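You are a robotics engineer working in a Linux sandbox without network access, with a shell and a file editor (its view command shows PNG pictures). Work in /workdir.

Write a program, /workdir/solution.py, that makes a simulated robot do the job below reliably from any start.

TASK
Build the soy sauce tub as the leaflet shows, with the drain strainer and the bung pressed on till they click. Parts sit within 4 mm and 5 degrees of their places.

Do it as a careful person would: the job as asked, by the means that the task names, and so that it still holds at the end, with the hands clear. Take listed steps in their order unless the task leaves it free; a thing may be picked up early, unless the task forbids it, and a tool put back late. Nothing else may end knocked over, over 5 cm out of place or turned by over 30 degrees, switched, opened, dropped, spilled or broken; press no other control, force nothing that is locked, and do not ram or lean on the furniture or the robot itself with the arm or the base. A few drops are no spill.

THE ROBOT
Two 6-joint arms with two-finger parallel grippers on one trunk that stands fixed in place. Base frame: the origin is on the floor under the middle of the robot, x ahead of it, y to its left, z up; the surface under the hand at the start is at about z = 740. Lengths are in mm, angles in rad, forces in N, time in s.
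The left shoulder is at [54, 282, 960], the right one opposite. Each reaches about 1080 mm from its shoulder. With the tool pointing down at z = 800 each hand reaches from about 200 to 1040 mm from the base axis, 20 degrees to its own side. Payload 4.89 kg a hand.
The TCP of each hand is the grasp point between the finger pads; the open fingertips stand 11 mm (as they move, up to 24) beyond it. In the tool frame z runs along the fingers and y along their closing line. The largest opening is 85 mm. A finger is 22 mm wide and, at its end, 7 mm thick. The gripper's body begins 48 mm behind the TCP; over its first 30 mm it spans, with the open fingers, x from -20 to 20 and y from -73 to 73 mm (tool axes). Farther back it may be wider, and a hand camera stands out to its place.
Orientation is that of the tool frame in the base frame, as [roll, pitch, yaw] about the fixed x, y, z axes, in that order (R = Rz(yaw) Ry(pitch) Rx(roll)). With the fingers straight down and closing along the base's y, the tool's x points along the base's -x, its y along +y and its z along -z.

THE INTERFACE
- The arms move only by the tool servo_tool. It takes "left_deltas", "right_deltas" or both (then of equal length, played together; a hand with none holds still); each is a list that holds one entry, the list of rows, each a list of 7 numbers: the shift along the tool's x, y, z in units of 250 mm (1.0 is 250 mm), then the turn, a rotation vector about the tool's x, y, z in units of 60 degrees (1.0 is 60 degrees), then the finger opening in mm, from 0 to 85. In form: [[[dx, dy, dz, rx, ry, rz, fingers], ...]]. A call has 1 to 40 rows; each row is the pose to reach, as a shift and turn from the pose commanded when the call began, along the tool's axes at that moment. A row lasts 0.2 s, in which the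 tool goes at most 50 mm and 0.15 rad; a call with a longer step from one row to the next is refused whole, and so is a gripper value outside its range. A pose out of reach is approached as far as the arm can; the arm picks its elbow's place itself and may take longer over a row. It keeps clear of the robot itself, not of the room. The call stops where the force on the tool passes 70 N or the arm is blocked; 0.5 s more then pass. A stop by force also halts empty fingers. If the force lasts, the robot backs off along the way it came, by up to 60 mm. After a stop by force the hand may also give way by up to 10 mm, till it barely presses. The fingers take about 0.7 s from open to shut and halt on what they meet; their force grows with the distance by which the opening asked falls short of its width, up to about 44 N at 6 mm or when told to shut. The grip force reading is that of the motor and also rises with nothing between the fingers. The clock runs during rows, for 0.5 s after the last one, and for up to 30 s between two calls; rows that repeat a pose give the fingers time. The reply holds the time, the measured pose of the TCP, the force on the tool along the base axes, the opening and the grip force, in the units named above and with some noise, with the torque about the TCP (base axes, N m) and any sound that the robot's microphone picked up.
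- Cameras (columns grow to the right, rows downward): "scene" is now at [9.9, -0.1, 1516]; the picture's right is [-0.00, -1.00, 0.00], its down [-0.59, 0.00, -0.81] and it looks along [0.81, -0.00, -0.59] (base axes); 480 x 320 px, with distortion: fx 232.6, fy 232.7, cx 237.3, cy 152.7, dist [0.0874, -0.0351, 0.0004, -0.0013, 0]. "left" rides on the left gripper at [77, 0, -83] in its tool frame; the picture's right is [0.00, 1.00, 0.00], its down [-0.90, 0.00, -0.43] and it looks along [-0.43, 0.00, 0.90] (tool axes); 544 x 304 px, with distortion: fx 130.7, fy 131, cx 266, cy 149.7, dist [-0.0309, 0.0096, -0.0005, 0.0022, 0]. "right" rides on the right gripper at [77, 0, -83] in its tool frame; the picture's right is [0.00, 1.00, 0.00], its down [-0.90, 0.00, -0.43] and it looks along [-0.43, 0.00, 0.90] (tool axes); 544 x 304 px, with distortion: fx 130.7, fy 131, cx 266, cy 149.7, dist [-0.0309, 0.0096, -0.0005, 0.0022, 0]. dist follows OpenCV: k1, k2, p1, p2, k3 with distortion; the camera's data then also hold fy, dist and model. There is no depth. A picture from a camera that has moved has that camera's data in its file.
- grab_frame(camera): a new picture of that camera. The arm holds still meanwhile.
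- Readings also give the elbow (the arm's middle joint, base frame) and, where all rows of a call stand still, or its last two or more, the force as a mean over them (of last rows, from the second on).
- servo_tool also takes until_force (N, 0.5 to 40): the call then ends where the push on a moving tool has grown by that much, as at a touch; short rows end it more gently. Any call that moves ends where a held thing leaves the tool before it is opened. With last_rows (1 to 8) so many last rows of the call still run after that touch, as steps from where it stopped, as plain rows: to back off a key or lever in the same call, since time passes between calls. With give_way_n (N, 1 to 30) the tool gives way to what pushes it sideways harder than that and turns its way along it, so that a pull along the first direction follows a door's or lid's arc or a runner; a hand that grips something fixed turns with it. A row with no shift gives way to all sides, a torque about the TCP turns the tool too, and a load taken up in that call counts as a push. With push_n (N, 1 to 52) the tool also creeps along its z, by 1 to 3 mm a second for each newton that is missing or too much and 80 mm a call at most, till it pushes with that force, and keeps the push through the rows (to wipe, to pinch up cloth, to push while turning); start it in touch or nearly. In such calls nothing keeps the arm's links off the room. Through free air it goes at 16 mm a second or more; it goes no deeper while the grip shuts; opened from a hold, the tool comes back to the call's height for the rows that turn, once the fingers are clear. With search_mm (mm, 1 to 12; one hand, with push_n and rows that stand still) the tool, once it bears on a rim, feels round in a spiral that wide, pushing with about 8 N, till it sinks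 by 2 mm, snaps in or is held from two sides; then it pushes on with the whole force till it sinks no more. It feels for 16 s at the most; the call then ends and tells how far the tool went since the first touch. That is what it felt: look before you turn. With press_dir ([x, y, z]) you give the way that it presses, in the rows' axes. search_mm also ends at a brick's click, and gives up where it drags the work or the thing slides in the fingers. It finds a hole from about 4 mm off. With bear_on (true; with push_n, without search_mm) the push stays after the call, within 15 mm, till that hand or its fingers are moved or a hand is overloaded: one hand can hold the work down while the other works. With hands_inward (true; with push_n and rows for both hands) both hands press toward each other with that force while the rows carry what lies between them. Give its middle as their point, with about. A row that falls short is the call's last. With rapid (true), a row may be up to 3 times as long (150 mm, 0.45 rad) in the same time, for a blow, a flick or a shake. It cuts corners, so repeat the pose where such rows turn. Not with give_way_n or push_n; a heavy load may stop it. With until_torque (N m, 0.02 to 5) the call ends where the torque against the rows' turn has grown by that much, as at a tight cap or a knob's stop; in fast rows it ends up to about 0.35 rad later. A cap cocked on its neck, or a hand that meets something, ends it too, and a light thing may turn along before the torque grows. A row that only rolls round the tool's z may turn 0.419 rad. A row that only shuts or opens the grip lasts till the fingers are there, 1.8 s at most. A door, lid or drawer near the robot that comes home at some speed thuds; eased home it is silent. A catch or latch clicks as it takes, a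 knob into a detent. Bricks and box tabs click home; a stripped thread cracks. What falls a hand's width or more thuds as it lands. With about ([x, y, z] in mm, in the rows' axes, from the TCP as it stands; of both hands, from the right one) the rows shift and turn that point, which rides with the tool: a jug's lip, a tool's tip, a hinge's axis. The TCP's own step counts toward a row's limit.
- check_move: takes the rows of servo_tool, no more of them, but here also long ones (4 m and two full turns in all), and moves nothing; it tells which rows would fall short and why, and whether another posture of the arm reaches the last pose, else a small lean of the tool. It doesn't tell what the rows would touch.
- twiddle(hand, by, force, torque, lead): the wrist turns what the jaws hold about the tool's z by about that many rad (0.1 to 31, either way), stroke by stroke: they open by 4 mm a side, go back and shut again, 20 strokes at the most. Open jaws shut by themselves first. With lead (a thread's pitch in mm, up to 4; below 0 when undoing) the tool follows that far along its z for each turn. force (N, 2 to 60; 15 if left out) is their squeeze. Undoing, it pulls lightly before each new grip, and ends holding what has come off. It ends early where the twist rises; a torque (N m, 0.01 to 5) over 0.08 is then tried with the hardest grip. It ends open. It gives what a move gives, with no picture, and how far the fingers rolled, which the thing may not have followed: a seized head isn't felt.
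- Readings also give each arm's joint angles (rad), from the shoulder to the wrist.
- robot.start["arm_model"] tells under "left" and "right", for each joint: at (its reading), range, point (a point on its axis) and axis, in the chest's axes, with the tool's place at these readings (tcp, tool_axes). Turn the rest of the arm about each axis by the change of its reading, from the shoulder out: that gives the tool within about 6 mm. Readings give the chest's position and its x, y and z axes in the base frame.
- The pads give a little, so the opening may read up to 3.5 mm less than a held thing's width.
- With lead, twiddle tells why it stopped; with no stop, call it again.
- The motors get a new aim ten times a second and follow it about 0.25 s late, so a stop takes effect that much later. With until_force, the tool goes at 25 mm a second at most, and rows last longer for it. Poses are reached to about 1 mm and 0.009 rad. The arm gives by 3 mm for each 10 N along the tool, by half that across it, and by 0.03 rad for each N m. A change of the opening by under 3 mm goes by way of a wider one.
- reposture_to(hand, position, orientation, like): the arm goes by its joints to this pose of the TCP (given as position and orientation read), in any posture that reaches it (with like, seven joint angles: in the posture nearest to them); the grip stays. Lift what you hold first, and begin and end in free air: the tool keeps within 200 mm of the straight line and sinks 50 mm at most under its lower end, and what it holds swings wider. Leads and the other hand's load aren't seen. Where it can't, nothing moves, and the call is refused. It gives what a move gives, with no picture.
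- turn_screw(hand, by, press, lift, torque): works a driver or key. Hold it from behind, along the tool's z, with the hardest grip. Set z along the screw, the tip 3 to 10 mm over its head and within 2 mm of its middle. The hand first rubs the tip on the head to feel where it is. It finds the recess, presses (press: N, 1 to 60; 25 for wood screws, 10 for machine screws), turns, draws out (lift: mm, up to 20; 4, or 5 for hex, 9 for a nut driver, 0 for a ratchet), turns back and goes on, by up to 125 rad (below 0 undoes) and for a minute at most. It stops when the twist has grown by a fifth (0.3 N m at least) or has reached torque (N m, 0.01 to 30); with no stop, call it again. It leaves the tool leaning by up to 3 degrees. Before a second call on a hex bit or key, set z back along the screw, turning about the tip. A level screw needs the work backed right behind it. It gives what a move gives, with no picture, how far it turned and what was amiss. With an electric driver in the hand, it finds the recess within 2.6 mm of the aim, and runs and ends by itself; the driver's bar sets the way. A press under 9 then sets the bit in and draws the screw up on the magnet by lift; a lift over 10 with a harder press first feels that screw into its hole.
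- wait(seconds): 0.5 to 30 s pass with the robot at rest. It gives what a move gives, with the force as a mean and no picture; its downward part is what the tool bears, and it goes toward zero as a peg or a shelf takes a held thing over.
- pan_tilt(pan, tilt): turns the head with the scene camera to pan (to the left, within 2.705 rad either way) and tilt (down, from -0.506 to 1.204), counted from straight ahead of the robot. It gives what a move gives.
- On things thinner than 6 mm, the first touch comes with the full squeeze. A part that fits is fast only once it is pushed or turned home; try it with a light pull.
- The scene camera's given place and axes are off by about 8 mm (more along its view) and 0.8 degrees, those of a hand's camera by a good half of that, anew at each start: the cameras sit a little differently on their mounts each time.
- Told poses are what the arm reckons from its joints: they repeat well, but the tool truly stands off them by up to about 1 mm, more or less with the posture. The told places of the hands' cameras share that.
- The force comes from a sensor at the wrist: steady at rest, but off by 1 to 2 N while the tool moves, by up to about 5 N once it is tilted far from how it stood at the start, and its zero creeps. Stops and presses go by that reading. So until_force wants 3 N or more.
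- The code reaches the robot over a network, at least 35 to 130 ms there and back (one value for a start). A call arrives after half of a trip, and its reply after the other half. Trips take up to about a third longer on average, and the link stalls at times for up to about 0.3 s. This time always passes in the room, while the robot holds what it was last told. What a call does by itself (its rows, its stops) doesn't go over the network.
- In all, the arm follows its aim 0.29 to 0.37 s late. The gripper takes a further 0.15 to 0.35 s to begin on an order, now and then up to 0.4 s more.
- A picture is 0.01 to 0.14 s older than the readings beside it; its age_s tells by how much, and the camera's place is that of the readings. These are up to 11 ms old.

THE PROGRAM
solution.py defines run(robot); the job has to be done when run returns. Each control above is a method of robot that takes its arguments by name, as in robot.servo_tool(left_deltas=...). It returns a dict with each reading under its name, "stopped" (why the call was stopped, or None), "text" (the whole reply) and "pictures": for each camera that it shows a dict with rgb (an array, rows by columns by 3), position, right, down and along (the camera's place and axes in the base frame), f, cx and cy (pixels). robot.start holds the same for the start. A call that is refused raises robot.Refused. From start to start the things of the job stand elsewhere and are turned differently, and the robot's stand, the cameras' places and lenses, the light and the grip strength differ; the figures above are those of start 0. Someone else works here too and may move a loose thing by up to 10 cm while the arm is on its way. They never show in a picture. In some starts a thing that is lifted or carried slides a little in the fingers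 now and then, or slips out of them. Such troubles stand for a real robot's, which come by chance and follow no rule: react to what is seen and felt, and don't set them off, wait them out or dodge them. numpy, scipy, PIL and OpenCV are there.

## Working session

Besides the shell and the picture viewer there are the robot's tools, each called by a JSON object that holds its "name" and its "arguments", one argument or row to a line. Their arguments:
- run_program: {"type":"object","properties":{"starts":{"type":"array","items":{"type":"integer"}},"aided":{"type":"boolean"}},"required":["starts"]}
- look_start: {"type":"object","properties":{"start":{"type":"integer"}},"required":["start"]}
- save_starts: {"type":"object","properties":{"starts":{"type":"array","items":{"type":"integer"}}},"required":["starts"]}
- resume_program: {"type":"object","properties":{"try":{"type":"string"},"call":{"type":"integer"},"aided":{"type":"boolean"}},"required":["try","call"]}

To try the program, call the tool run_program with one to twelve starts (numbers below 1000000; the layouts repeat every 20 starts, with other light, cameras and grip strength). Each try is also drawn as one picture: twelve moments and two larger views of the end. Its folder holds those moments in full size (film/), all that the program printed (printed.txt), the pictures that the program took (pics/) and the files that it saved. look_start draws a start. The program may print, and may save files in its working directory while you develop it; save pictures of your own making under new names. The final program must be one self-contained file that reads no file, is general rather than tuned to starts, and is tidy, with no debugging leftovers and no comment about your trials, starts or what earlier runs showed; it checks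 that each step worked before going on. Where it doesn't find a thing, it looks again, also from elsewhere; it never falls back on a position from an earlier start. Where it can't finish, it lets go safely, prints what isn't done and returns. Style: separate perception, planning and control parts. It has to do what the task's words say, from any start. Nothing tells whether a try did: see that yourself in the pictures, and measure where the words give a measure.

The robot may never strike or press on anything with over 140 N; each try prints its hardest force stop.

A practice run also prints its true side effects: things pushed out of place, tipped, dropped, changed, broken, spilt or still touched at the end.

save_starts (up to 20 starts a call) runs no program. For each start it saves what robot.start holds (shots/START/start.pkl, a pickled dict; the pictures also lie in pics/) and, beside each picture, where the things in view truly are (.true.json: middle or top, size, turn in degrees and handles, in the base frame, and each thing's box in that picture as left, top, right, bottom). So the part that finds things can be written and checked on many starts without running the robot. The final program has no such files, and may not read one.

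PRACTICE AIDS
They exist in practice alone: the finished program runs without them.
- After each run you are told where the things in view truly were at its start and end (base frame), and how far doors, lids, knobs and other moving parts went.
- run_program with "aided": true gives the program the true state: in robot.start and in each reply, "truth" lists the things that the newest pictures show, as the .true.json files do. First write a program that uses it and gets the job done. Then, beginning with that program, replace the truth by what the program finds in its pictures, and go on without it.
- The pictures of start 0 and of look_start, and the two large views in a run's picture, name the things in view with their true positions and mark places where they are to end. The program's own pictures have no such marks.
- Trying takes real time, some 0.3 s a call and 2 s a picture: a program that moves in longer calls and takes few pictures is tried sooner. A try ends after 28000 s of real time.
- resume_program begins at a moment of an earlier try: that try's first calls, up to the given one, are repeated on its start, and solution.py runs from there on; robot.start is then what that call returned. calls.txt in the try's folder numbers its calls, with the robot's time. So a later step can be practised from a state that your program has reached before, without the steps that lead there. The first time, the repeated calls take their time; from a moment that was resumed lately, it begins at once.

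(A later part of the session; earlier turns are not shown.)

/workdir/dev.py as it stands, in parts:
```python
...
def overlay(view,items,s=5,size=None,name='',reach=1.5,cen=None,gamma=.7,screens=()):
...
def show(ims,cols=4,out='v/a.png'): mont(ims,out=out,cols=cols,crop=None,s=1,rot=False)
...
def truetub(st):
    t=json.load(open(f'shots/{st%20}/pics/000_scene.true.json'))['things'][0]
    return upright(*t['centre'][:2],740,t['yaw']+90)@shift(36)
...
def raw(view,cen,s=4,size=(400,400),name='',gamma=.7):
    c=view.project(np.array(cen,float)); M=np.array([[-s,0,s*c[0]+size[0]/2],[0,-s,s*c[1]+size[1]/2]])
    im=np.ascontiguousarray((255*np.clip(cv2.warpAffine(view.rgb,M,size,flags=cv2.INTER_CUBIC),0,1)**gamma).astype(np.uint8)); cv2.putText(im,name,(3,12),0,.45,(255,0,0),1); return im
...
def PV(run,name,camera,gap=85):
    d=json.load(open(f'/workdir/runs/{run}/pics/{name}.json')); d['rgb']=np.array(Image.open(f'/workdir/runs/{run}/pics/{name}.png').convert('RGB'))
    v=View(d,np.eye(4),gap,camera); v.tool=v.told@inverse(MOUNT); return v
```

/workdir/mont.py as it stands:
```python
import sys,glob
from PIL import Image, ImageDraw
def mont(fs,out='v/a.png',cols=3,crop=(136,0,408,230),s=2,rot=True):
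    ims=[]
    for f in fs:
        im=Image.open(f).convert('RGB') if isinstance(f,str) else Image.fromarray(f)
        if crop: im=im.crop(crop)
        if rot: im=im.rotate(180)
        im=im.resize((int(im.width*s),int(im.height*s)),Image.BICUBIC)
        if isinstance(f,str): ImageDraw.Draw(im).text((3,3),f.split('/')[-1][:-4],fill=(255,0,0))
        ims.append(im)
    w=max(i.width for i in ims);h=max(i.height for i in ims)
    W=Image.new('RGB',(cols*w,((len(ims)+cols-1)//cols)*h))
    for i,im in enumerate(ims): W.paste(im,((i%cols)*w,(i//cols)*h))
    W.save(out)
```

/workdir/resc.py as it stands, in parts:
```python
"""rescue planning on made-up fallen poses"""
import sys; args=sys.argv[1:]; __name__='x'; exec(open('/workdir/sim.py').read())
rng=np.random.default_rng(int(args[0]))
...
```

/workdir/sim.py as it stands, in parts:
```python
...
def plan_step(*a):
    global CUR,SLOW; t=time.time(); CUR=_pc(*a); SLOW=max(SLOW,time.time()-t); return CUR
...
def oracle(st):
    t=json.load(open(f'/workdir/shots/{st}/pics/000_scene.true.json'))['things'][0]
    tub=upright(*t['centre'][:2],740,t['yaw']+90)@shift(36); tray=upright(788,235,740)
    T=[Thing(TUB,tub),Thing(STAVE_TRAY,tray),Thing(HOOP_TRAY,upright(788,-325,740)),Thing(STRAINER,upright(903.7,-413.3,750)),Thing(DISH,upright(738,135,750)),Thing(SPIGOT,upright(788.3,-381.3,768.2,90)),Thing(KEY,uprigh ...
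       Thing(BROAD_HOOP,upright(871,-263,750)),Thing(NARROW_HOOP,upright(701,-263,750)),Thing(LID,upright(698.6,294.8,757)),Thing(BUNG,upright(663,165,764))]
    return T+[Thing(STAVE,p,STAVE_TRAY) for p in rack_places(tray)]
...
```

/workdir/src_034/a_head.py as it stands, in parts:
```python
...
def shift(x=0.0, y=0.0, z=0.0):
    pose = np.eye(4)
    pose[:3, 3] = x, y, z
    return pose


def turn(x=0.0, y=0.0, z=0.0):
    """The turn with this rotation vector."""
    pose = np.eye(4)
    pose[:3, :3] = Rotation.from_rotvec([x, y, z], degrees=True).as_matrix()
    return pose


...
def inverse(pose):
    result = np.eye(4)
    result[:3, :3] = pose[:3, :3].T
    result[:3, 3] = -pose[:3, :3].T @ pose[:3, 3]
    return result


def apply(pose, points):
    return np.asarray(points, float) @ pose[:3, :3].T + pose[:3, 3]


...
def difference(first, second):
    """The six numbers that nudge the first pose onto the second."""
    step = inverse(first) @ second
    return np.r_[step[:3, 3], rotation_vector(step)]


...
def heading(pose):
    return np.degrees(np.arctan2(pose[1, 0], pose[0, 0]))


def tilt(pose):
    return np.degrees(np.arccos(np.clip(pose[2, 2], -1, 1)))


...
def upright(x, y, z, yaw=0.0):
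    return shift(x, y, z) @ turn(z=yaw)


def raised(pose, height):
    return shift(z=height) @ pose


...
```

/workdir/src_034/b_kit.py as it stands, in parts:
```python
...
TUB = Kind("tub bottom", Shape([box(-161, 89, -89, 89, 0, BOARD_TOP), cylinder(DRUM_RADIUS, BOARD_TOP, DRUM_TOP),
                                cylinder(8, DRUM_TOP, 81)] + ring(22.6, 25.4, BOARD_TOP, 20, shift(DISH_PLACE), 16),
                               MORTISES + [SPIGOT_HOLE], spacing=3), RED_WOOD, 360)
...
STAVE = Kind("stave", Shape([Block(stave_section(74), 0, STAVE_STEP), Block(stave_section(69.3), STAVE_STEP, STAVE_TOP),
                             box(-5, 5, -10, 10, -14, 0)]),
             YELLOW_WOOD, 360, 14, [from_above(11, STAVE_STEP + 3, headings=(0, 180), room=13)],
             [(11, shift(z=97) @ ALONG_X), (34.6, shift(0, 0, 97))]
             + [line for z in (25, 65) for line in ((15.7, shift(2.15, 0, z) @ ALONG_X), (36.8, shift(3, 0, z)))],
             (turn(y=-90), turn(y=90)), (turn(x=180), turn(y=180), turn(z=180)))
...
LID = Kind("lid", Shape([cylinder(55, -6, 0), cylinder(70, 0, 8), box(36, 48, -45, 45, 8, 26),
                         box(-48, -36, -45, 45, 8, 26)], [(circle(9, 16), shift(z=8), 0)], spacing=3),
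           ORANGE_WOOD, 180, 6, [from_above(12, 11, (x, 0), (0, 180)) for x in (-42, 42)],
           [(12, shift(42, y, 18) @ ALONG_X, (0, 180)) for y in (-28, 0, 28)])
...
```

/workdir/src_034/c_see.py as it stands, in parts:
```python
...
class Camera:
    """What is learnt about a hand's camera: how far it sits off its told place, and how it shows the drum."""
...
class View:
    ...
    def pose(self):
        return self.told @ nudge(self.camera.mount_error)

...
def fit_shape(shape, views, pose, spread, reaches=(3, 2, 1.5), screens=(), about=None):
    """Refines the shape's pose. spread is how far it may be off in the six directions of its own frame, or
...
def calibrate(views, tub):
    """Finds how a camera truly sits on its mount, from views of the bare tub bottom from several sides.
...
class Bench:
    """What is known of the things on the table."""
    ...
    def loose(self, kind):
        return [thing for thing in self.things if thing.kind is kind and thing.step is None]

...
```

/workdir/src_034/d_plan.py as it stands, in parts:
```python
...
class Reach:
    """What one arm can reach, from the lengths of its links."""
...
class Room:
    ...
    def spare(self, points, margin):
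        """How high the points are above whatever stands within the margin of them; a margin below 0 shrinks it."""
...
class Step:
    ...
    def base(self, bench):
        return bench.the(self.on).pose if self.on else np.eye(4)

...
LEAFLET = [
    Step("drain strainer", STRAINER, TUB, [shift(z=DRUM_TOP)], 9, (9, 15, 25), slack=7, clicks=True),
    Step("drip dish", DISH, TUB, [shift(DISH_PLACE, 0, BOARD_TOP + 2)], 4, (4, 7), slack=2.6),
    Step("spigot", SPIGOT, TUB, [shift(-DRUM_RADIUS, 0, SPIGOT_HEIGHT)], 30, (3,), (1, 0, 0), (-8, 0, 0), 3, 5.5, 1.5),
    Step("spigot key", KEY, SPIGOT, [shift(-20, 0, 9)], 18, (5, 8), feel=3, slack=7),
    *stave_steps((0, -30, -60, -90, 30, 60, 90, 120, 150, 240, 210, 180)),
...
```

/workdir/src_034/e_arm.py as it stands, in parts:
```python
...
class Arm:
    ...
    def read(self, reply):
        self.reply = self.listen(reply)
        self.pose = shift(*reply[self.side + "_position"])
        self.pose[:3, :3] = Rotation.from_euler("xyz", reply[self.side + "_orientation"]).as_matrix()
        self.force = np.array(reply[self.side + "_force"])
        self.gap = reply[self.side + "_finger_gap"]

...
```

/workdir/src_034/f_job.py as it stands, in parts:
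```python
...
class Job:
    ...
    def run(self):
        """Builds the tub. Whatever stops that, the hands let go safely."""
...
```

```bash
cd /workdir && cat > x/a69.py <<'E'
import sys; sys.path.insert(0,'/workdir')
from dev import *
ims=[]
def add(run,ns,cen,s):
    for n in ns:
        v=PV(run,n,Camera()); ims.append(raw(v,cen,s=s,size=(256,256),name=run[-2:]+' '+n))
add('034_start69',('106_right','112_right','116_right','130_right','141_right'),(767,-70,800),3.5)
add('034_start70',('351_left','359_left','370_left','374_right','387_right'),(871,-64,930),1.3)
add('034_start93',('443_left','448_left','456_right','458_right','468_right'),(871,-76,940),2)
show(ims,5)
E
python x/a69.py; cat runs/034_start70/calls.txt | sed -n '305,335p' | awk '{printf "%s:%s:%s ",$1,$2,substr($4,1,4)}'; echo;  cat runs/034_start93/calls.txt | sed -n '380,396p' | awk '{printf "%s:%s:%s ",$1,$2,substr($4,1,4)}'
```

```text
305:593.1:serv 306:595.0:serv 307:600.0:serv 308:600.1:grab 309:602.1:serv 310:603.5:serv 311:604.8:serv 312:622.1:serv 313:623.3:serv 314:624.7:serv 315:626.2:serv 316:626.3:grab 317:628.2:serv 318:629.7:serv 319:631.0:serv 320:648.4:serv 321:649.6:serv 322:651.0:serv 323:652.4:serv 324:653.9:serv 325:655.4:serv 326:655.5:grab 327:658.1:wait 328:662.7:serv 329:666.4:serv 330:666.4:grab 331:668.0:serv 332:668.0:grab 333:670.0:serv 334:670.0:grab 335:671.6:serv 
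380:777.4:serv 381:777.5:grab 382:779.6:serv 383:781.6:serv 384:783.2:serv 385:784.8:serv 386:785.0:grab 387:789.4:serv 388:789.5:grab 389:791.9:serv 390:793.6:serv 391:795.6:serv 392:801.1:serv 393:801.3:grab 394:803.5:serv 395:803.6:grab 396:805.6:serv 
```

View /workdir/v/a.png

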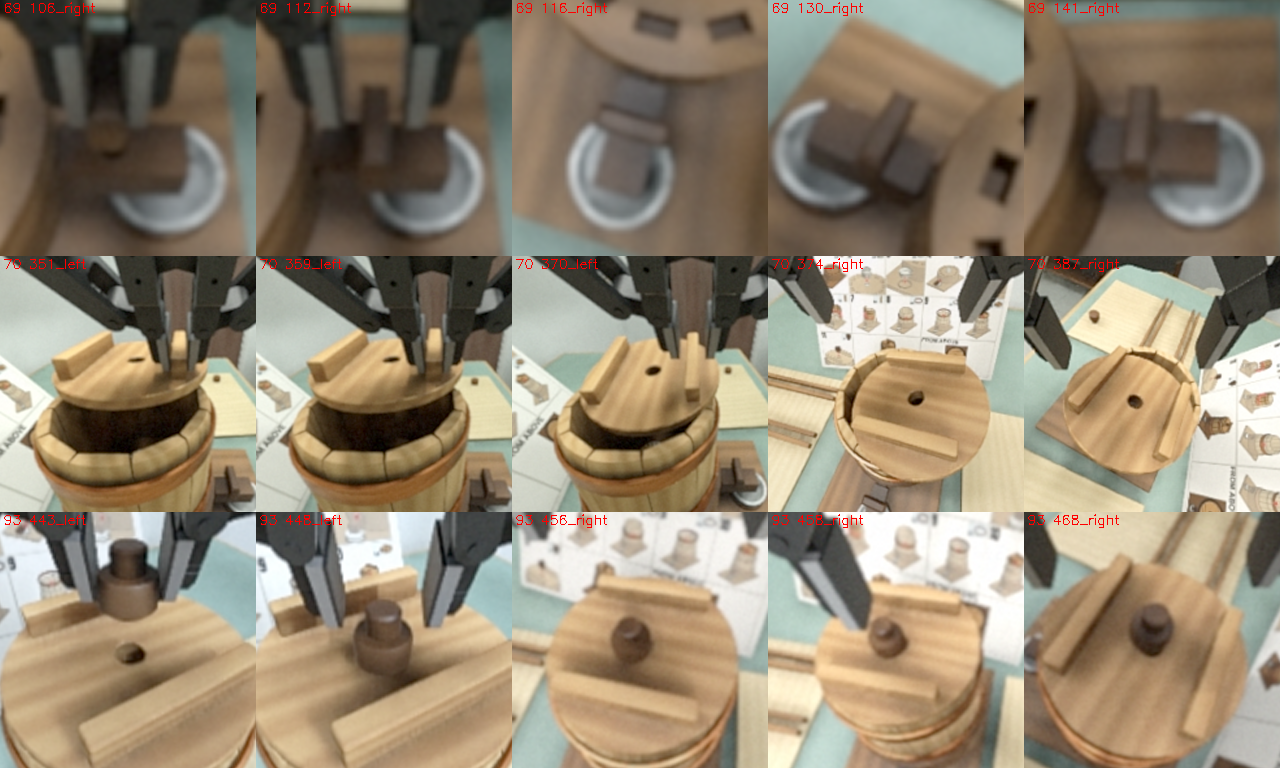

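```bash
cd /workdir && cat > x/a70.py <<'E'
import sys; sys.path.insert(0,'/workdir')
from dev import *
run='034_start70'
c=Camera(); V=[PV(run,n+'_left',c) for n in ('031','034','036','039')]
f=calibrate(V,truetub(70)); tub=f.pose; print(f.support,c.mount_error,tub[:3,3],heading(tub))
ims=[]
v=PV(run,'345_left',c,26)
lid=fit_shape(LID.shape,[v],upright(698.6,294.8,757),(3,3,1,1,1,3)); print('hover',lid.support,lid.pose[:3,3],heading(lid.pose),tilt(lid.pose)); ims.append(overlay(v,[(LID.shape,lid.pose)],s=None,size=(320,320)))
print('tool at hover',v.tool[:3,3],v.tool[:3,2],v.tool[:3,1])
for n,gap in (('351',12),('359',12),('370',19)):
    v=PV(run,n+'_left',c,gap)
    print(n,'tool in tub',(inverse(tub)@v.tool)[:3,3],v.tool[:3,2],v.tool[:3,1])
    fits=[fit_shape(LID.shape,[v],tub@shift(dx,dy,182+dz)@turn(x=ax,y=ay),(6,6,6,5,5,5),(6,4,2.5,1.5)) for dx in (-12,0,12) for dy in (-12,0,12) for dz in (6,18) for ax,ay in((0,0),(0,10),(0,-10))]
    fits.sort(key=lambda f:-f.support)
    for f in fits[:3]: print('  ',round(f.support,2),difference(tub@shift(z=182),f.pose))
    ims.append(overlay(v,[(LID.shape,fits[0].pose)],s=None,size=(320,320)))
show(ims,4)
E
python x/a70.py
```

```text
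0.984375 [-2.05  3.17 -4.02 -0.48  0.34 -0.18] [871.   -63.94 739.72] -4.3029152473503816
hover 0.476878612716763 [697.91 295.98 758.08] -0.4268076896137653 0.3050034152201979
tool at hover [655.55 307.94 822.12] [ 0.   -0.57 -0.82] [1. 0. 0.]
351 tool in tub [-42.9   11.3  235.52] [-0.04 -0.57 -0.82] [ 1.   -0.07 -0.  ]
   0.47 [-0.22 12.17 15.34  2.16  0.17 -0.49]
   0.47 [-12.18  12.05  20.28  -0.36   0.97  -0.4 ]
   0.46 [ -2.2  -10.79  17.51   2.01   3.75   1.18]
359 tool in tub [-42.97  12.48 234.39] [-0.03 -0.58 -0.81] [ 1.   -0.05  0.  ]
   0.47 [ 0.12  0.96  6.   -0.56 -2.89  3.27]
   0.46 [-0.36  0.86  6.46 -0.47 -6.13  0.48]
   0.46 [ 1.28 11.89 16.78  1.85 -8.34  3.58]
370 tool in tub [-48.26  17.19 251.25] [-0.04 -0.57 -0.82] [ 1.   -0.07 -0.  ]
   0.48 [ -2.15  11.49   6.29   0.75 -11.78  -0.81]
   0.46 [-12.92  -2.39   7.95  -4.02   2.66   5.61]
   0.43 [-13.53  12.77   9.08  -0.45   3.2    1.13]
```

View /workdir/v/a.png

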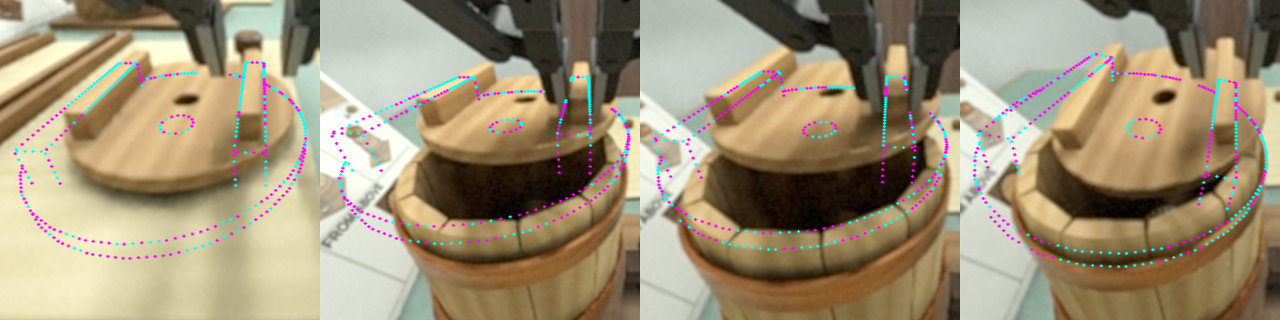

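```bash
cd /workdir && cat > x/sup.py <<'E'
import glob,re,collections,numpy as np
D=collections.defaultdict(list); H=collections.defaultdict(list); S=collections.defaultdict(list)
for f in sorted(glob.glob('/workdir/runs/0[23][0-9]_start*/log.txt')):
    run=f.split('/')[-2]
    if run[:3] not in ('025','026','032','033') or run in('025_start32',): continue
    k=None
    for l in open(f):
        m=re.match(r'== ([a-z ]+?)( \d+)? (left|right)',l)
        if m: k=m.group(1)
        m=re.match(r'\s*before pick ([\d.]+) (\d+) (.*)',l)
        if m: D[k].append((float(m.group(1)),run[-2:]))
for k,v in D.items():
    v.sort(); a=np.array([x[0] for x in v]); print(k,len(a),'pct',np.percentile(a,[10,25,50,90]).round(2),'low',' '.join('%.2f(%s)'%x for x in v[:9]))
E
python x/sup.py; grep -A9 "^== lid" runs/033_start58/log.txt | cut -c1-200; grep -n "note(" src/f_job.py | cut -c1-170
```

```text
drain strainer 38 pct [0.59 0.74 0.81 0.87] low 0.38(30) 0.43(47) 0.47(36) 0.49(60) 0.63(38) 0.67(36) 0.67(47) 0.68(38) 0.70(31)
drip dish 33 pct [0.75 0.82 0.84 0.93] low 0.57(38) 0.66(47) 0.68(33) 0.74(65) 0.77(42) 0.79(29) 0.79(45) 0.79(63) 0.82(44)
spigot 33 pct [0.86 0.89 0.91 0.95] low 0.84(39) 0.85(47) 0.85(60) 0.85(67) 0.88(28) 0.88(42) 0.88(65) 0.89(31) 0.89(33)
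spigot key 34 pct [0.72 0.8  0.86 0.96] low 0.38(66) 0.68(58) 0.71(45) 0.72(65) 0.72(66) 0.74(67) 0.75(63) 0.80(60) 0.80(64)
stave 407 pct [0.62 0.68 0.73 0.85] low 0.45(29) 0.45(40) 0.48(31) 0.48(66) 0.49(61) 0.52(39) 0.54(36) 0.54(52) 0.55(38)
broad hoop 35 pct [0.69 0.72 0.77 0.86] low 0.27(50) 0.66(50) 0.68(44) 0.68(66) 0.70(28) 0.72(31) 0.72(38) 0.72(59) 0.72(60)
narrow hoop 34 pct [0.67 0.72 0.76 0.82] low 0.20(65) 0.58(29) 0.65(47) 0.67(44) 0.68(66) 0.69(38) 0.71(28) 0.71(46) 0.71(64)
lid 35 pct [0.67 0.74 0.77 0.82] low 0.29(46) 0.48(38) 0.62(39) 0.65(41) 0.71(37) 0.72(36) 0.74(33) 0.74(42) 0.74(47)
bung 34 pct [0.87 0.9  0.92 0.94] low 0.84(44) 0.85(29) 0.86(37) 0.87(42) 0.87(65) 0.88(61) 0.89(36) 0.89(41) 0.90(31)
the table 2 pct [0.76 0.77 0.78 0.81] low 0.75(52) 0.82(29)
a groove 3 pct [0.8  0.86 0.96 0.98] low 0.76(39) 0.96(29) 0.98(52)
== lid left [699.5 296.8] 20.00 12 524.00
  view 69 574.10
before pick 0.78 357 [ 0.8 -1.4  0.1  0.   0.   0.1]
gripped 12.00 [0.  0.1 0.3] [-0.1  0.  -1.3]
lifted True 18.88 [ 0.  -0.2 -2.5]
  view 70 585.40
in hand 0.84 [ 0.4 -0.1  0.3  0.1 -0.3  0.3]
tub 0.79 [ 1.   0.3  0.1 -0.1  0.1  0.3]
mouth 4 [ 0.3  0.3 -0.5] [ 0.   0.1 -2.1]
push 5 -0.59 [ 0.4  0.4 -0.6] [-0.5  0.3  0.3]
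31:            note("NO WAY", arm.aim[:3, 3], goal[:3, 3])
76:                note("found", kind.name, fit.support)
88:            note("located", kind.name, fit.support)
103:                note("calibrated", fit.support, arm.camera.mount_error, fit.pose[:3, 3], heading(fit.pose))
136:            note("MISSING", [kind.name for kind in bench.missing()])
158:            note("searched", kind.name, fit.support, apply(fit.pose, kind.middle), tilt(fit.pose), heading(fit.pose), len(close))
180:        note("before pick", fit.support, fit.count, off)
191:            note("gripped", arm.gap, arm.pose[:3, 3] - pick[:3, 3], arm.force)
195:                note("lifted", free, arm.pose[2, 3] - pick[2, 3], arm.force)
201:        note("PICK FAILED", arm.pose[:3, 3] - pick[:3, 3], arm.force)
215:            note("DROPPED", thing.pose[:3, 3], extra(arm))
261:            note("push", force, short, arm.pose[:3, 3] - end[:3, 3], arm.force)
277:            note("PROBE", along, across, arm.pose[:3, 3] - spot[:3, 3], arm.force)
287:            note("mouth", width, arm.pose[:3, 3] - mouth[:3, 3], arm.force)
297:                note("SEARCH", arm.pose[:3, 3] - end[:3, 3], arm.force, extra(arm))
330:            note("NO TOUCH")
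335:        note("touch", height, arm.force, arm.gap)
358:        note("==", step.name, carry.arm.side, thing.pose[:2, 3], 180 - tilt(carry.tool), carry.grip.width, carry.arm.reply["time_s"])
365:            note("PUT BACK")
388:            note("NO PLAN", step.name)
```

```bash
cd /workdir && cat > x/a93.py <<'E'
import sys; sys.path.insert(0,'/workdir')
from dev import *
run='034_start93'
c=Camera(); V=[PV(run,n+'_left',c) for n in ('032','035','037','040')]
f=calibrate(V,truetub(93)); tub=f.pose; print(f.support,c.mount_error,tub[:3,3],heading(tub))
ims=[]
for n in ('030','310','312','314','316','321','326','330','421','436'):
    v=PV(run,n+'_left',c); ims.append(raw(v,(670,165,765),s=2.2,size=(256,256),name=n))
show(ims,5)
E
python x/a93.py
```

```text
0.9887152777777778 [ 1.34  0.96 10.53  0.38 -0.02  0.15] [870.28 -74.82 740.85] -0.15049981058022954
```

View /workdir/v/a.png

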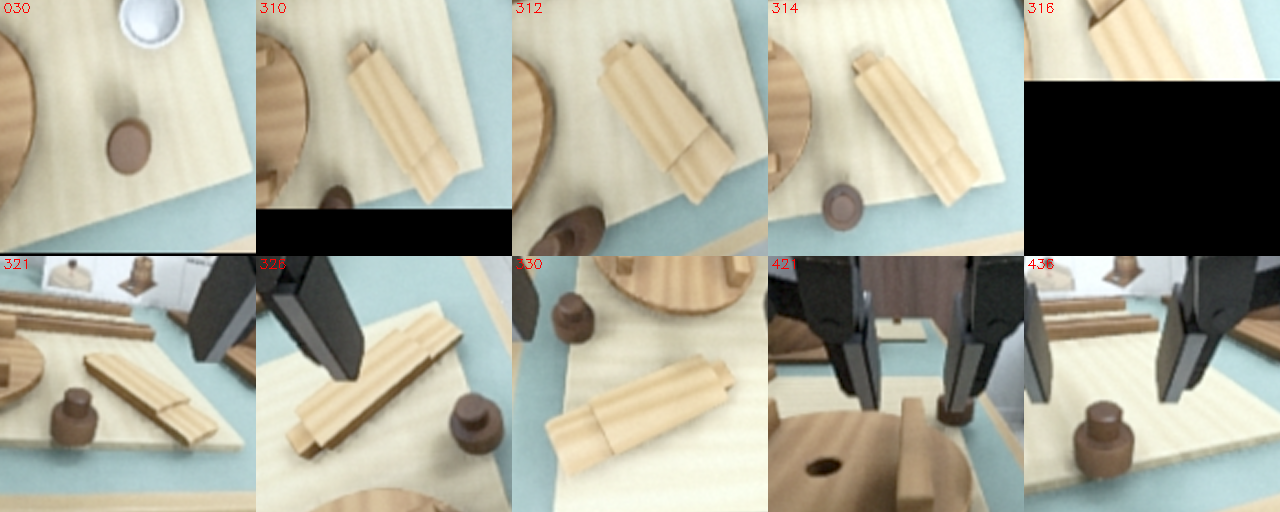

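```bash
cd /workdir
cat src/y_dbg.py; cat x/inject2.py; cat x/until.py; sed -n 168,186p src/f_job.py
```

```text
import os, pickle
np.set_printoptions(precision=1, suppress=True, linewidth=170)
VIEW_COUNT = itertools.count()
CALLS = [0]


def note(*items):
    with open("log.txt", "a") as file:
        print(*["%.2f" % item if isinstance(item, (float, np.floating)) else item for item in items], file=file)


def extra(arm):
    return " | ".join(line for line in arm.reply["text"].split("\n") if not line.startswith(
        ("left_", "right_", "time_s", "chest", "head", "truth", "left j", "right j")))[:400]


def note_stop(arm):
    stop = arm.reply["stopped"]
    if stop and "as much as was asked" not in stop:
        note("STOP", stop, arm.force)


def keep_view(arm, picture):
    number = next(VIEW_COUNT)
    note("  view", number, arm.reply["time_s"])
    picture = dict(picture, truth=arm.seen.get("truth"))
    pickle.dump(dict(picture, tool=arm.pose, gap=arm.gap, side=arm.side, camera=vars(arm.camera)), open(f"v{number}.pkl", "wb"))


def note_truth(arm, thing, tub):
    truth = arm.seen.get("truth")
    if truth:
        things = truth["things"] if isinstance(truth, dict) else truth
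        middle = apply(thing.pose, (thing.kind.skin.min(0) + thing.kind.skin.max(0)) / 2)
        near = min(things, key=lambda t: np.linalg.norm(t["centre"] - middle))
        base = [t for t in things if t["name"] == "tub bottom"]
        note("  truth", near["name"], (near["centre"] - middle) @ thing.pose[:3, :3], near["yaw"] + 90 - heading(thing.pose), near.get("size"),
             "tub", base and base[0]["centre"] - apply(tub, (-36, 0, 40)))


class Counting:
    def __init__(self, robot):
        self._robot = robot

    def __getattr__(self, name):
        value = getattr(self._robot, name)
        if name in ("start", "Refused"):
            return value

        def call(*a, **k):
            CALLS[0] += 1
            return value(*a, **k)
        return call


CHECKS = itertools.count()


def checkpoint(job):
    number = next(CHECKS)
    note("checkpoint", number, "call", CALLS[0])
    name = lambda kind: kind and kind.name
    state = dict(calls=CALLS[0], sounds=list(job.sounds),
                 things=[(t.kind.name, t.pose, name(t.on), t.step and LEAFLET.index(t.step)) for t in job.bench.things],
                 arms=[(a.aim, a.opening, vars(a.camera), a in job.parked) for a in job.arms])
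    pickle.dump(state, open(f"cp{number}.pkl", "wb"))


KINDS = {kind.name: kind for kind in (TUB, STAVE_TRAY, HOOP_TRAY, *PARTS)}


def load_things(state):
    things = []
    for name, pose, on, step in state["things"]:
        things.append(Thing(KINDS[name], pose, KINDS.get(on)))
        things[-1].step = None if step is None else LEAFLET[step]
    return things


def restore(job):
    if job.arms[0].robot.start["time_s"] < 1:
        return False
    states = [pickle.load(open(path, "rb")) for path in open("/workdir/resume.txt").read().split()]
    state = min(states, key=lambda s: sum(np.linalg.norm(difference(a.pose, b[0])) for a, b in zip(job.arms, s["arms"])))
    job.bench.things, CALLS[0] = load_things(state), state["calls"]
    for arm, (aim, opening, camera, parked) in zip(job.arms, state["arms"]):
        arm.aim, arm.opening = aim, opening
        vars(arm.camera).update(camera)
        if parked:
            job.parked.add(arm)
    return True


def sabotage(job, arm, way, step):
    pass


def run(robot):
    """misplaced grips"""
    job = Job(Counting(robot))
    aim_at = job.aim_at
    offsets = itertools.cycle((5, -4, 0, 6.5, -6, 3, 0, -7, 4.5, -3, 5.5, -5))
    done = set()

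    def faulty(carry):
        aim_at(carry)
        thing = carry.thing
        if carry.step in done or carry.step not in LEAFLET:
            return
        done.add(carry.step)
        if thing.kind is STAVE:
            off = next(offsets)
            note("INJECT", off)
            thing.pose = thing.pose @ shift(y=off)
        if thing.kind in (STRAINER, BUNG):
            thing.pose = raised(thing.pose, -3.5 if thing.kind is STRAINER else -6)
    job.aim_at = faulty
    job.run()


def run(robot):
    """goes on for two leaflet steps only"""
    job = Job(Counting(robot))
    plain, left = job.advance, []

    def advance():
        left.append(len(job.to_do()))
        if left[0] - left[-1] >= 1:
            raise Stuck("enough")
        plain()

    job.advance = advance
    job.run()

    def aim_at(self, carry):
        """Takes the hand over the part and sees from there whether it still lies as it did. The strainer has to
        fit better than the others, since its steel takes on the colour of the tray."""
        arm, thing, room = carry.arm, carry.thing, self.bench.room()
        self.make_way(arm, room)
        arm.opening = carry.grip.opening
        if not self.travel(arm, carry.hover(), room):
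            arm.failed_picks.append(thing.pose @ carry.tool)
            raise Lost(f"The hand can't get over the {thing.kind.name}", arm.pose[:3, 3])
        fit = self.bench.refit(thing, [arm.look()])
        off = difference(thing.pose, fit.pose)
        note("before pick", fit.support, fit.count, off)
        if fit.support < (0.5 if thing.kind is STRAINER else 0.4):
            raise self.miss(carry, f"The {thing.kind.name} isn't seen where it was")
        thing.pose = thing.pose @ shift(off[0]) if thing.racked and abs(off[1]) < 4 else fit.pose

    def pick(self, carry):
        """Grips the part and lifts it a little, unless it is held back."""
```

```bash
cd /workdir && cat > x/cover.py <<'E'
"""how often is there no plan for a part that has come to rest somewhere?  cover.py seed count kind"""
import sys; args=sys.argv[1:]; __name__='x'; exec(open('/workdir/sim.py').read())
import pickle
class A: pass
def arms_():
    out=[]
    for side in ('right','left'):
        a=A(); a.side=side; a.failed_picks=[]; a.reach=Reach(side); a.aim=shift(500,480*a.reach.sign,1020)@turn(y=180); out.append(a)
    return out
def state(st,k):
    b=Bench(); b.things=oracle(st)
    for i,step in enumerate(LEAFLET[:k]):
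        t=b.loose(step.kind)[0] if step.kind is not STAVE else min(b.loose(STAVE),key=lambda t:t.pose[1,3]+t.pose[0,3]/3)
        t.pose,t.step,t.on=step.base(b)@step.places[0],step,TUB
    return b
R={'stave':[turn(y=-90),turn(y=90)],'drain strainer':[turn(y=90),turn(y=180),turn()],'drip dish':[turn(y=180),turn(),turn()],'spigot':[turn(x=90),turn(x=180),turn()],'spigot key':[turn(y=90),turn(x=90)],
   'bung':[turn(y=90),turn(y=180)],'lid':[turn()],'broad hoop':[turn()],'narrow hoop':[turn()]}
AREAS={'stave':(700,950,-60,380),'drain strainer':(720,930,-440,-40),'drip dish':(660,790,-80,170),'spigot':(660,830,-430,-30),'spigot key':(650,800,-440,-30),'bung':(630,900,-100,200),'lid':(670,860,20,320),'broad hoop':(780,900,-290,-120),'narrow hoop':(680,860,-290,-120)}
def settle(room,kind,p,rng):
    skin=kind.skin
    def drop(p): return raised(p,-room.spare(apply(p,skin),0).min())
    p=drop(p); h=apply(p,kind.middle)[2]
    for n in range(500):
        s=(4,2,1,.5)[n*4//500]; m=apply(p,kind.middle)
        q=drop(shift(*m)@shift(*rng.normal(0,s*.25,2))@turn(*rng.normal(0,s,3)*(1,1,.3))@shift(*-m)@p); g=apply(q,kind.middle)[2]
        if h-6<g<h-.02 or (g<h and n<250): p,h=q,g
    return p
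def case(seed,name):
    rng=np.random.default_rng(seed)
    k=rng.choice([i for i,s in enumerate(LEAFLET) if s.kind.name==name]); step=LEAFLET[k]; b=state(rng.integers(20),k)
    t=b.loose(step.kind)[0] if step.kind is not STAVE else min(b.loose(STAVE),key=lambda t:t.pose[1,3]+t.pose[0,3]/3)
    room=b.room(t); t.on=None; a=AREAS[name]
    while True:
        p=upright(rng.uniform(*a[:2]),rng.uniform(*a[2:]),0,rng.uniform(0,360))@R[name][rng.integers(len(R[name]))]@shift(*-t.kind.middle)
        p=settle(room,t.kind,p,rng)
        if apply(p,t.kind.middle)[2]<(830 if name!='bung' else 960) and apply(p,t.kind.skin)[:,0].max()<972: break
    t.pose=p; b.things.remove(t); t=b.add(t.kind,p)
    return b,t,step
def chain(b,t,step):
    arms=arms_(); hops=''; slow=0
    for hop in range(6):
        t0=time.time(); c=plan_step(arms,b,step,[]); slow=max(slow,time.time()-t0)
        if c is not None and c.thing is not t:
            hops+='o'; c.thing.pose,c.thing.step,c.thing.on=c.step.base(b)@c.place,step,TUB; step=LEAFLET[LEAFLET.index(step)+1]
            while len(b.loose(STAVE))>1:
                o=next(x for x in b.loose(STAVE) if x is not t); o.pose,o.step,o.on=step.base(b)@step.places[0],step,TUB; step=LEAFLET[LEAFLET.index(step)+1]
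            continue
        if c is None: hops+='X'; break
        if not hasattr(c,'step'): hops+='d%d'%np.linalg.norm(c.way); t.pose=shift(*c.way)@t.pose; continue
        hops+='.' if c.step is step else 'g' if c.step.on else 't'
        if c.step is step: break
        b.things.remove(t); t=b.add(t.kind,c.step.base(b)@c.place)
    return hops,slow
if args and args[0].isdigit():
  for name in args[2:]:
    for seed in range(int(args[0]),int(args[0])+int(args[1])):
        b,t,step=case(seed,name); m=t.middle; ti=tilt(t.pose)
        hops,slow=chain(b,t,step)
        print(name[:6],seed,step.name[-2:],'(%d,%d,%d) tilt %d'%(*m,ti),hops,'%.0fs'%slow,flush=True)
E
(timeout 560 python x/cover.py 0 40 stave > v/c1.txt 2>&1 &  timeout 560 python x/cover.py 0 8 "drain strainer" "drip dish" spigot "spigot key" bung lid "broad hoop" "narrow hoop" > v/c2.txt 2>&1; wait); cat v/c1.txt v/c2.txt | paste - - | column -t -s$'\t'
```

```text
bash: column: command not found
```

```bash
cd /workdir && cat v/c1.txt v/c2.txt | sed 's/tilt /t/' | paste - - -
```

```text
Traceback (most recent call last):	  File "/workdir/x/cover.py", line 58, in <module>	    hops,slow=chain(b,t,step)
Traceback (most recent call last):	  File "/workdir/x/cover.py", line 58, in <module>	    hops,slow=chain(b,t,step)
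```

```bash
cd /workdir && sed -i 's/^import pickle$/import pickle; SLOW=0/' x/cover.py && export OMP_NUM_THREADS=1 OPENBLAS_NUM_THREADS=1; (timeout 560 python x/cover.py 0 40 stave > v/c1.txt 2>&1 &  timeout 560 python x/cover.py 0 8 "drain strainer" "drip dish" spigot "spigot key" bung lid "broad hoop" "narrow hoop" > v/c2.txt 2>&1; wait); cat v/c1.txt v/c2.txt | sed 's/tilt /t/' | paste - - -
```

```text
stave 0 11 (767,61,747) t90 tg. 2s	stave 1  6 (904,31,761) t95 tgo. 1s	stave 2 11 (779,296,783) t78 g. 1s
stave 3 10 (767,295,785) t103 tg. 2s	stave 4  9 (837,385,765) t79 t. 2s	stave 5  9 (902,166,771) t89 g. 1s
stave 6  6 (780,104,765) t88 go. 1s	stave 7 12 (924,281,771) t89 g. 1s	stave 8  9 (873,162,770) t93 g. 1s
stave 9  6 (776,199,757) t89 oX 4s	stave 10 10 (764,298,778) t107 tgo. 2s	stave 11  2 (848,202,811) t7 . 0s
stave 12  8 (874,231,766) t94 g. 1s	stave 13 11 (915,288,813) t134 tg. 2s	stave 14  2 (789,261,766) t90 oX 3s
stave 15 12 (895,73,756) t89 X 3s	stave 16  7 (788,-21,819) t89 tgo. 2s	stave 17  9 (736,174,764) t96 g. 1s
stave 18 11 (876,58,762) t85 tg. 1s	stave 19  8 (852,193,766) t82 g. 1s	stave 20 11 (721,42,761) t89 g. 1s
stave 21  4 (859,252,766) t89 otg. 3s	stave 22 10 (745,-13,773) t94 g. 1s	stave 23  1 (860,-3,819) t89 tog. 10s
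stave 24  5 (800,192,770) t77 go. 1s	stave 25  7 (700,36,761) t89 go. 1s	stave 26 11 (750,-18,771) t84 g. 1s
stave 27  1 (774,-4,791) t48 tog. 12s	stave 28  8 (869,289,766) t89 tog. 2s	stave 29 12 (826,168,771) t90 g. 1s
stave 30  2 (807,-19,819) t89 tog. 9s	stave 31  7 (713,228,772) t90 go. 1s	stave 32 11 (851,111,764) t79 g. 1s
stave 33 11 (846,345,763) t90 g. 1s	stave 34  1 (795,230,766) t89 otg. 3s	stave 35  2 (843,150,766) t90 tg. 3s
stave 36  5 (790,331,768) t89 go. 1s	stave 37  2 (860,-24,827) t90 toX 10s	stave 38  3 (759,246,772) t82 tg. 3s
stave 39 12 (833,28,770) t90 g. 1s	drain  0 er (756,-437,769) t124 t. 3s	drain  1 er (919,-382,763) t180 t. 4s
drain  2 er (779,-126,771) t90 t. 2s	drain  3 er (768,-119,771) t89 . 1s	drain  4 er (827,-49,825) t0 . 0s
drain  5 er (889,-233,763) t0 . 0s	drain  6 er (783,-306,769) t122 t. 2s	drain  7 er (910,-129,767) t179 t. 1s
drip d 0 sh (688,-74,761) t0 . 0s	drip d 1 sh (769,-32,764) t9 . 1s	drip d 2 sh (698,123,757) t180 tX 3s
drip d 3 sh (690,120,757) t180 tX 3s	drip d 4 sh (726,164,757) t0 . 0s	drip d 5 sh (765,48,747) t0 . 0s
drip d 6 sh (704,12,761) t0 . 0s	drip d 7 sh (776,113,757) t0 . 0s	spigot 0 ot (722,-420,777) t145 ttt. 2s
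spigot 1 ot (821,-372,760) t180 ttt. 2s	spigot 2 ot (710,-104,765) t89 tt. 1s	spigot 3 ot (700,-109,765) t89 tt. 1s
spigot 4 ot (746,-39,780) t0 . 0s	spigot 5 ot (788,-209,765) t73 ttt. 2s	spigot 6 ot (718,-282,760) t180 tt. 1s
spigot 7 ot (812,-119,822) t180 tt. 1s	spigot 0 ey (709,-429,763) t57 . 0s	spigot 1 ey (791,-367,760) t68 t. 1s
spigot 2 ey (694,-106,759) t89 t. 0s	spigot 3 ey (674,-110,753) t120 . 0s	spigot 4 ey (696,-25,745) t89 t. 2s
spigot 5 ey (771,-228,762) t82 t. 2s	spigot 6 ey (701,-286,763) t57 . 0s	spigot 7 ey (775,-147,759) t87 t. 2s
bung 0 ng (702,-87,769) t180 t. 3s	bung 1 ng (886,-56,945) t180 t. 2s	bung 2 ng (712,144,763) t90 . 1s
bung 3 ng (693,142,763) t89 . 1s	bung 4 ng (768,192,765) t179 t. 5s	bung 5 ng (848,54,755) t180 t. 2s
bung 6 ng (722,10,769) t180 t. 3s	bung 7 ng (872,132,765) t180 t. 2s	lid 0 id (720,40,791) t29 . 1s
lid 1 id (854,83,796) t21 . 0s	lid 2 id (726,264,766) t0 . 0s	lid 3 id (714,260,766) t0 . 0s
lid 4 id (763,312,774) t8 . 0s	lid 5 id (823,174,780) t0 . 0s	lid 6 id (735,128,776) t11 . 0s
lid 7 id (842,252,779) t4 . 0s	broad  0 op (811,-283,763) t0 . 0s	broad  1 op (894,-265,763) t0 . 0s
broad  2 op (807,-144,818) t73 . 0s	broad  3 op (813,-151,820) t68 . 0s	broad  4 op (820,-210,796) t26 . 1s
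broad  5 op (879,-218,804) t34 . 0s	broad  6 op (816,-225,763) t0 . 0s	broad  7 op (886,-179,819) t52 . 0s
narrow 0 op (728,-283,758) t0 . 0s	narrow 1 op (851,-265,758) t0 . 0s	narrow 2 op (726,-158,760) t1 . 0s
narrow 3 op (718,-159,760) t1 . 0s	narrow 4 op (753,-132,797) t41 . 1s	narrow 5 op (822,-206,800) t37 . 1s
narrow 6 op (741,-227,758) t0 . 0s	narrow 7 op (835,-189,805) t42 . 1s	
```

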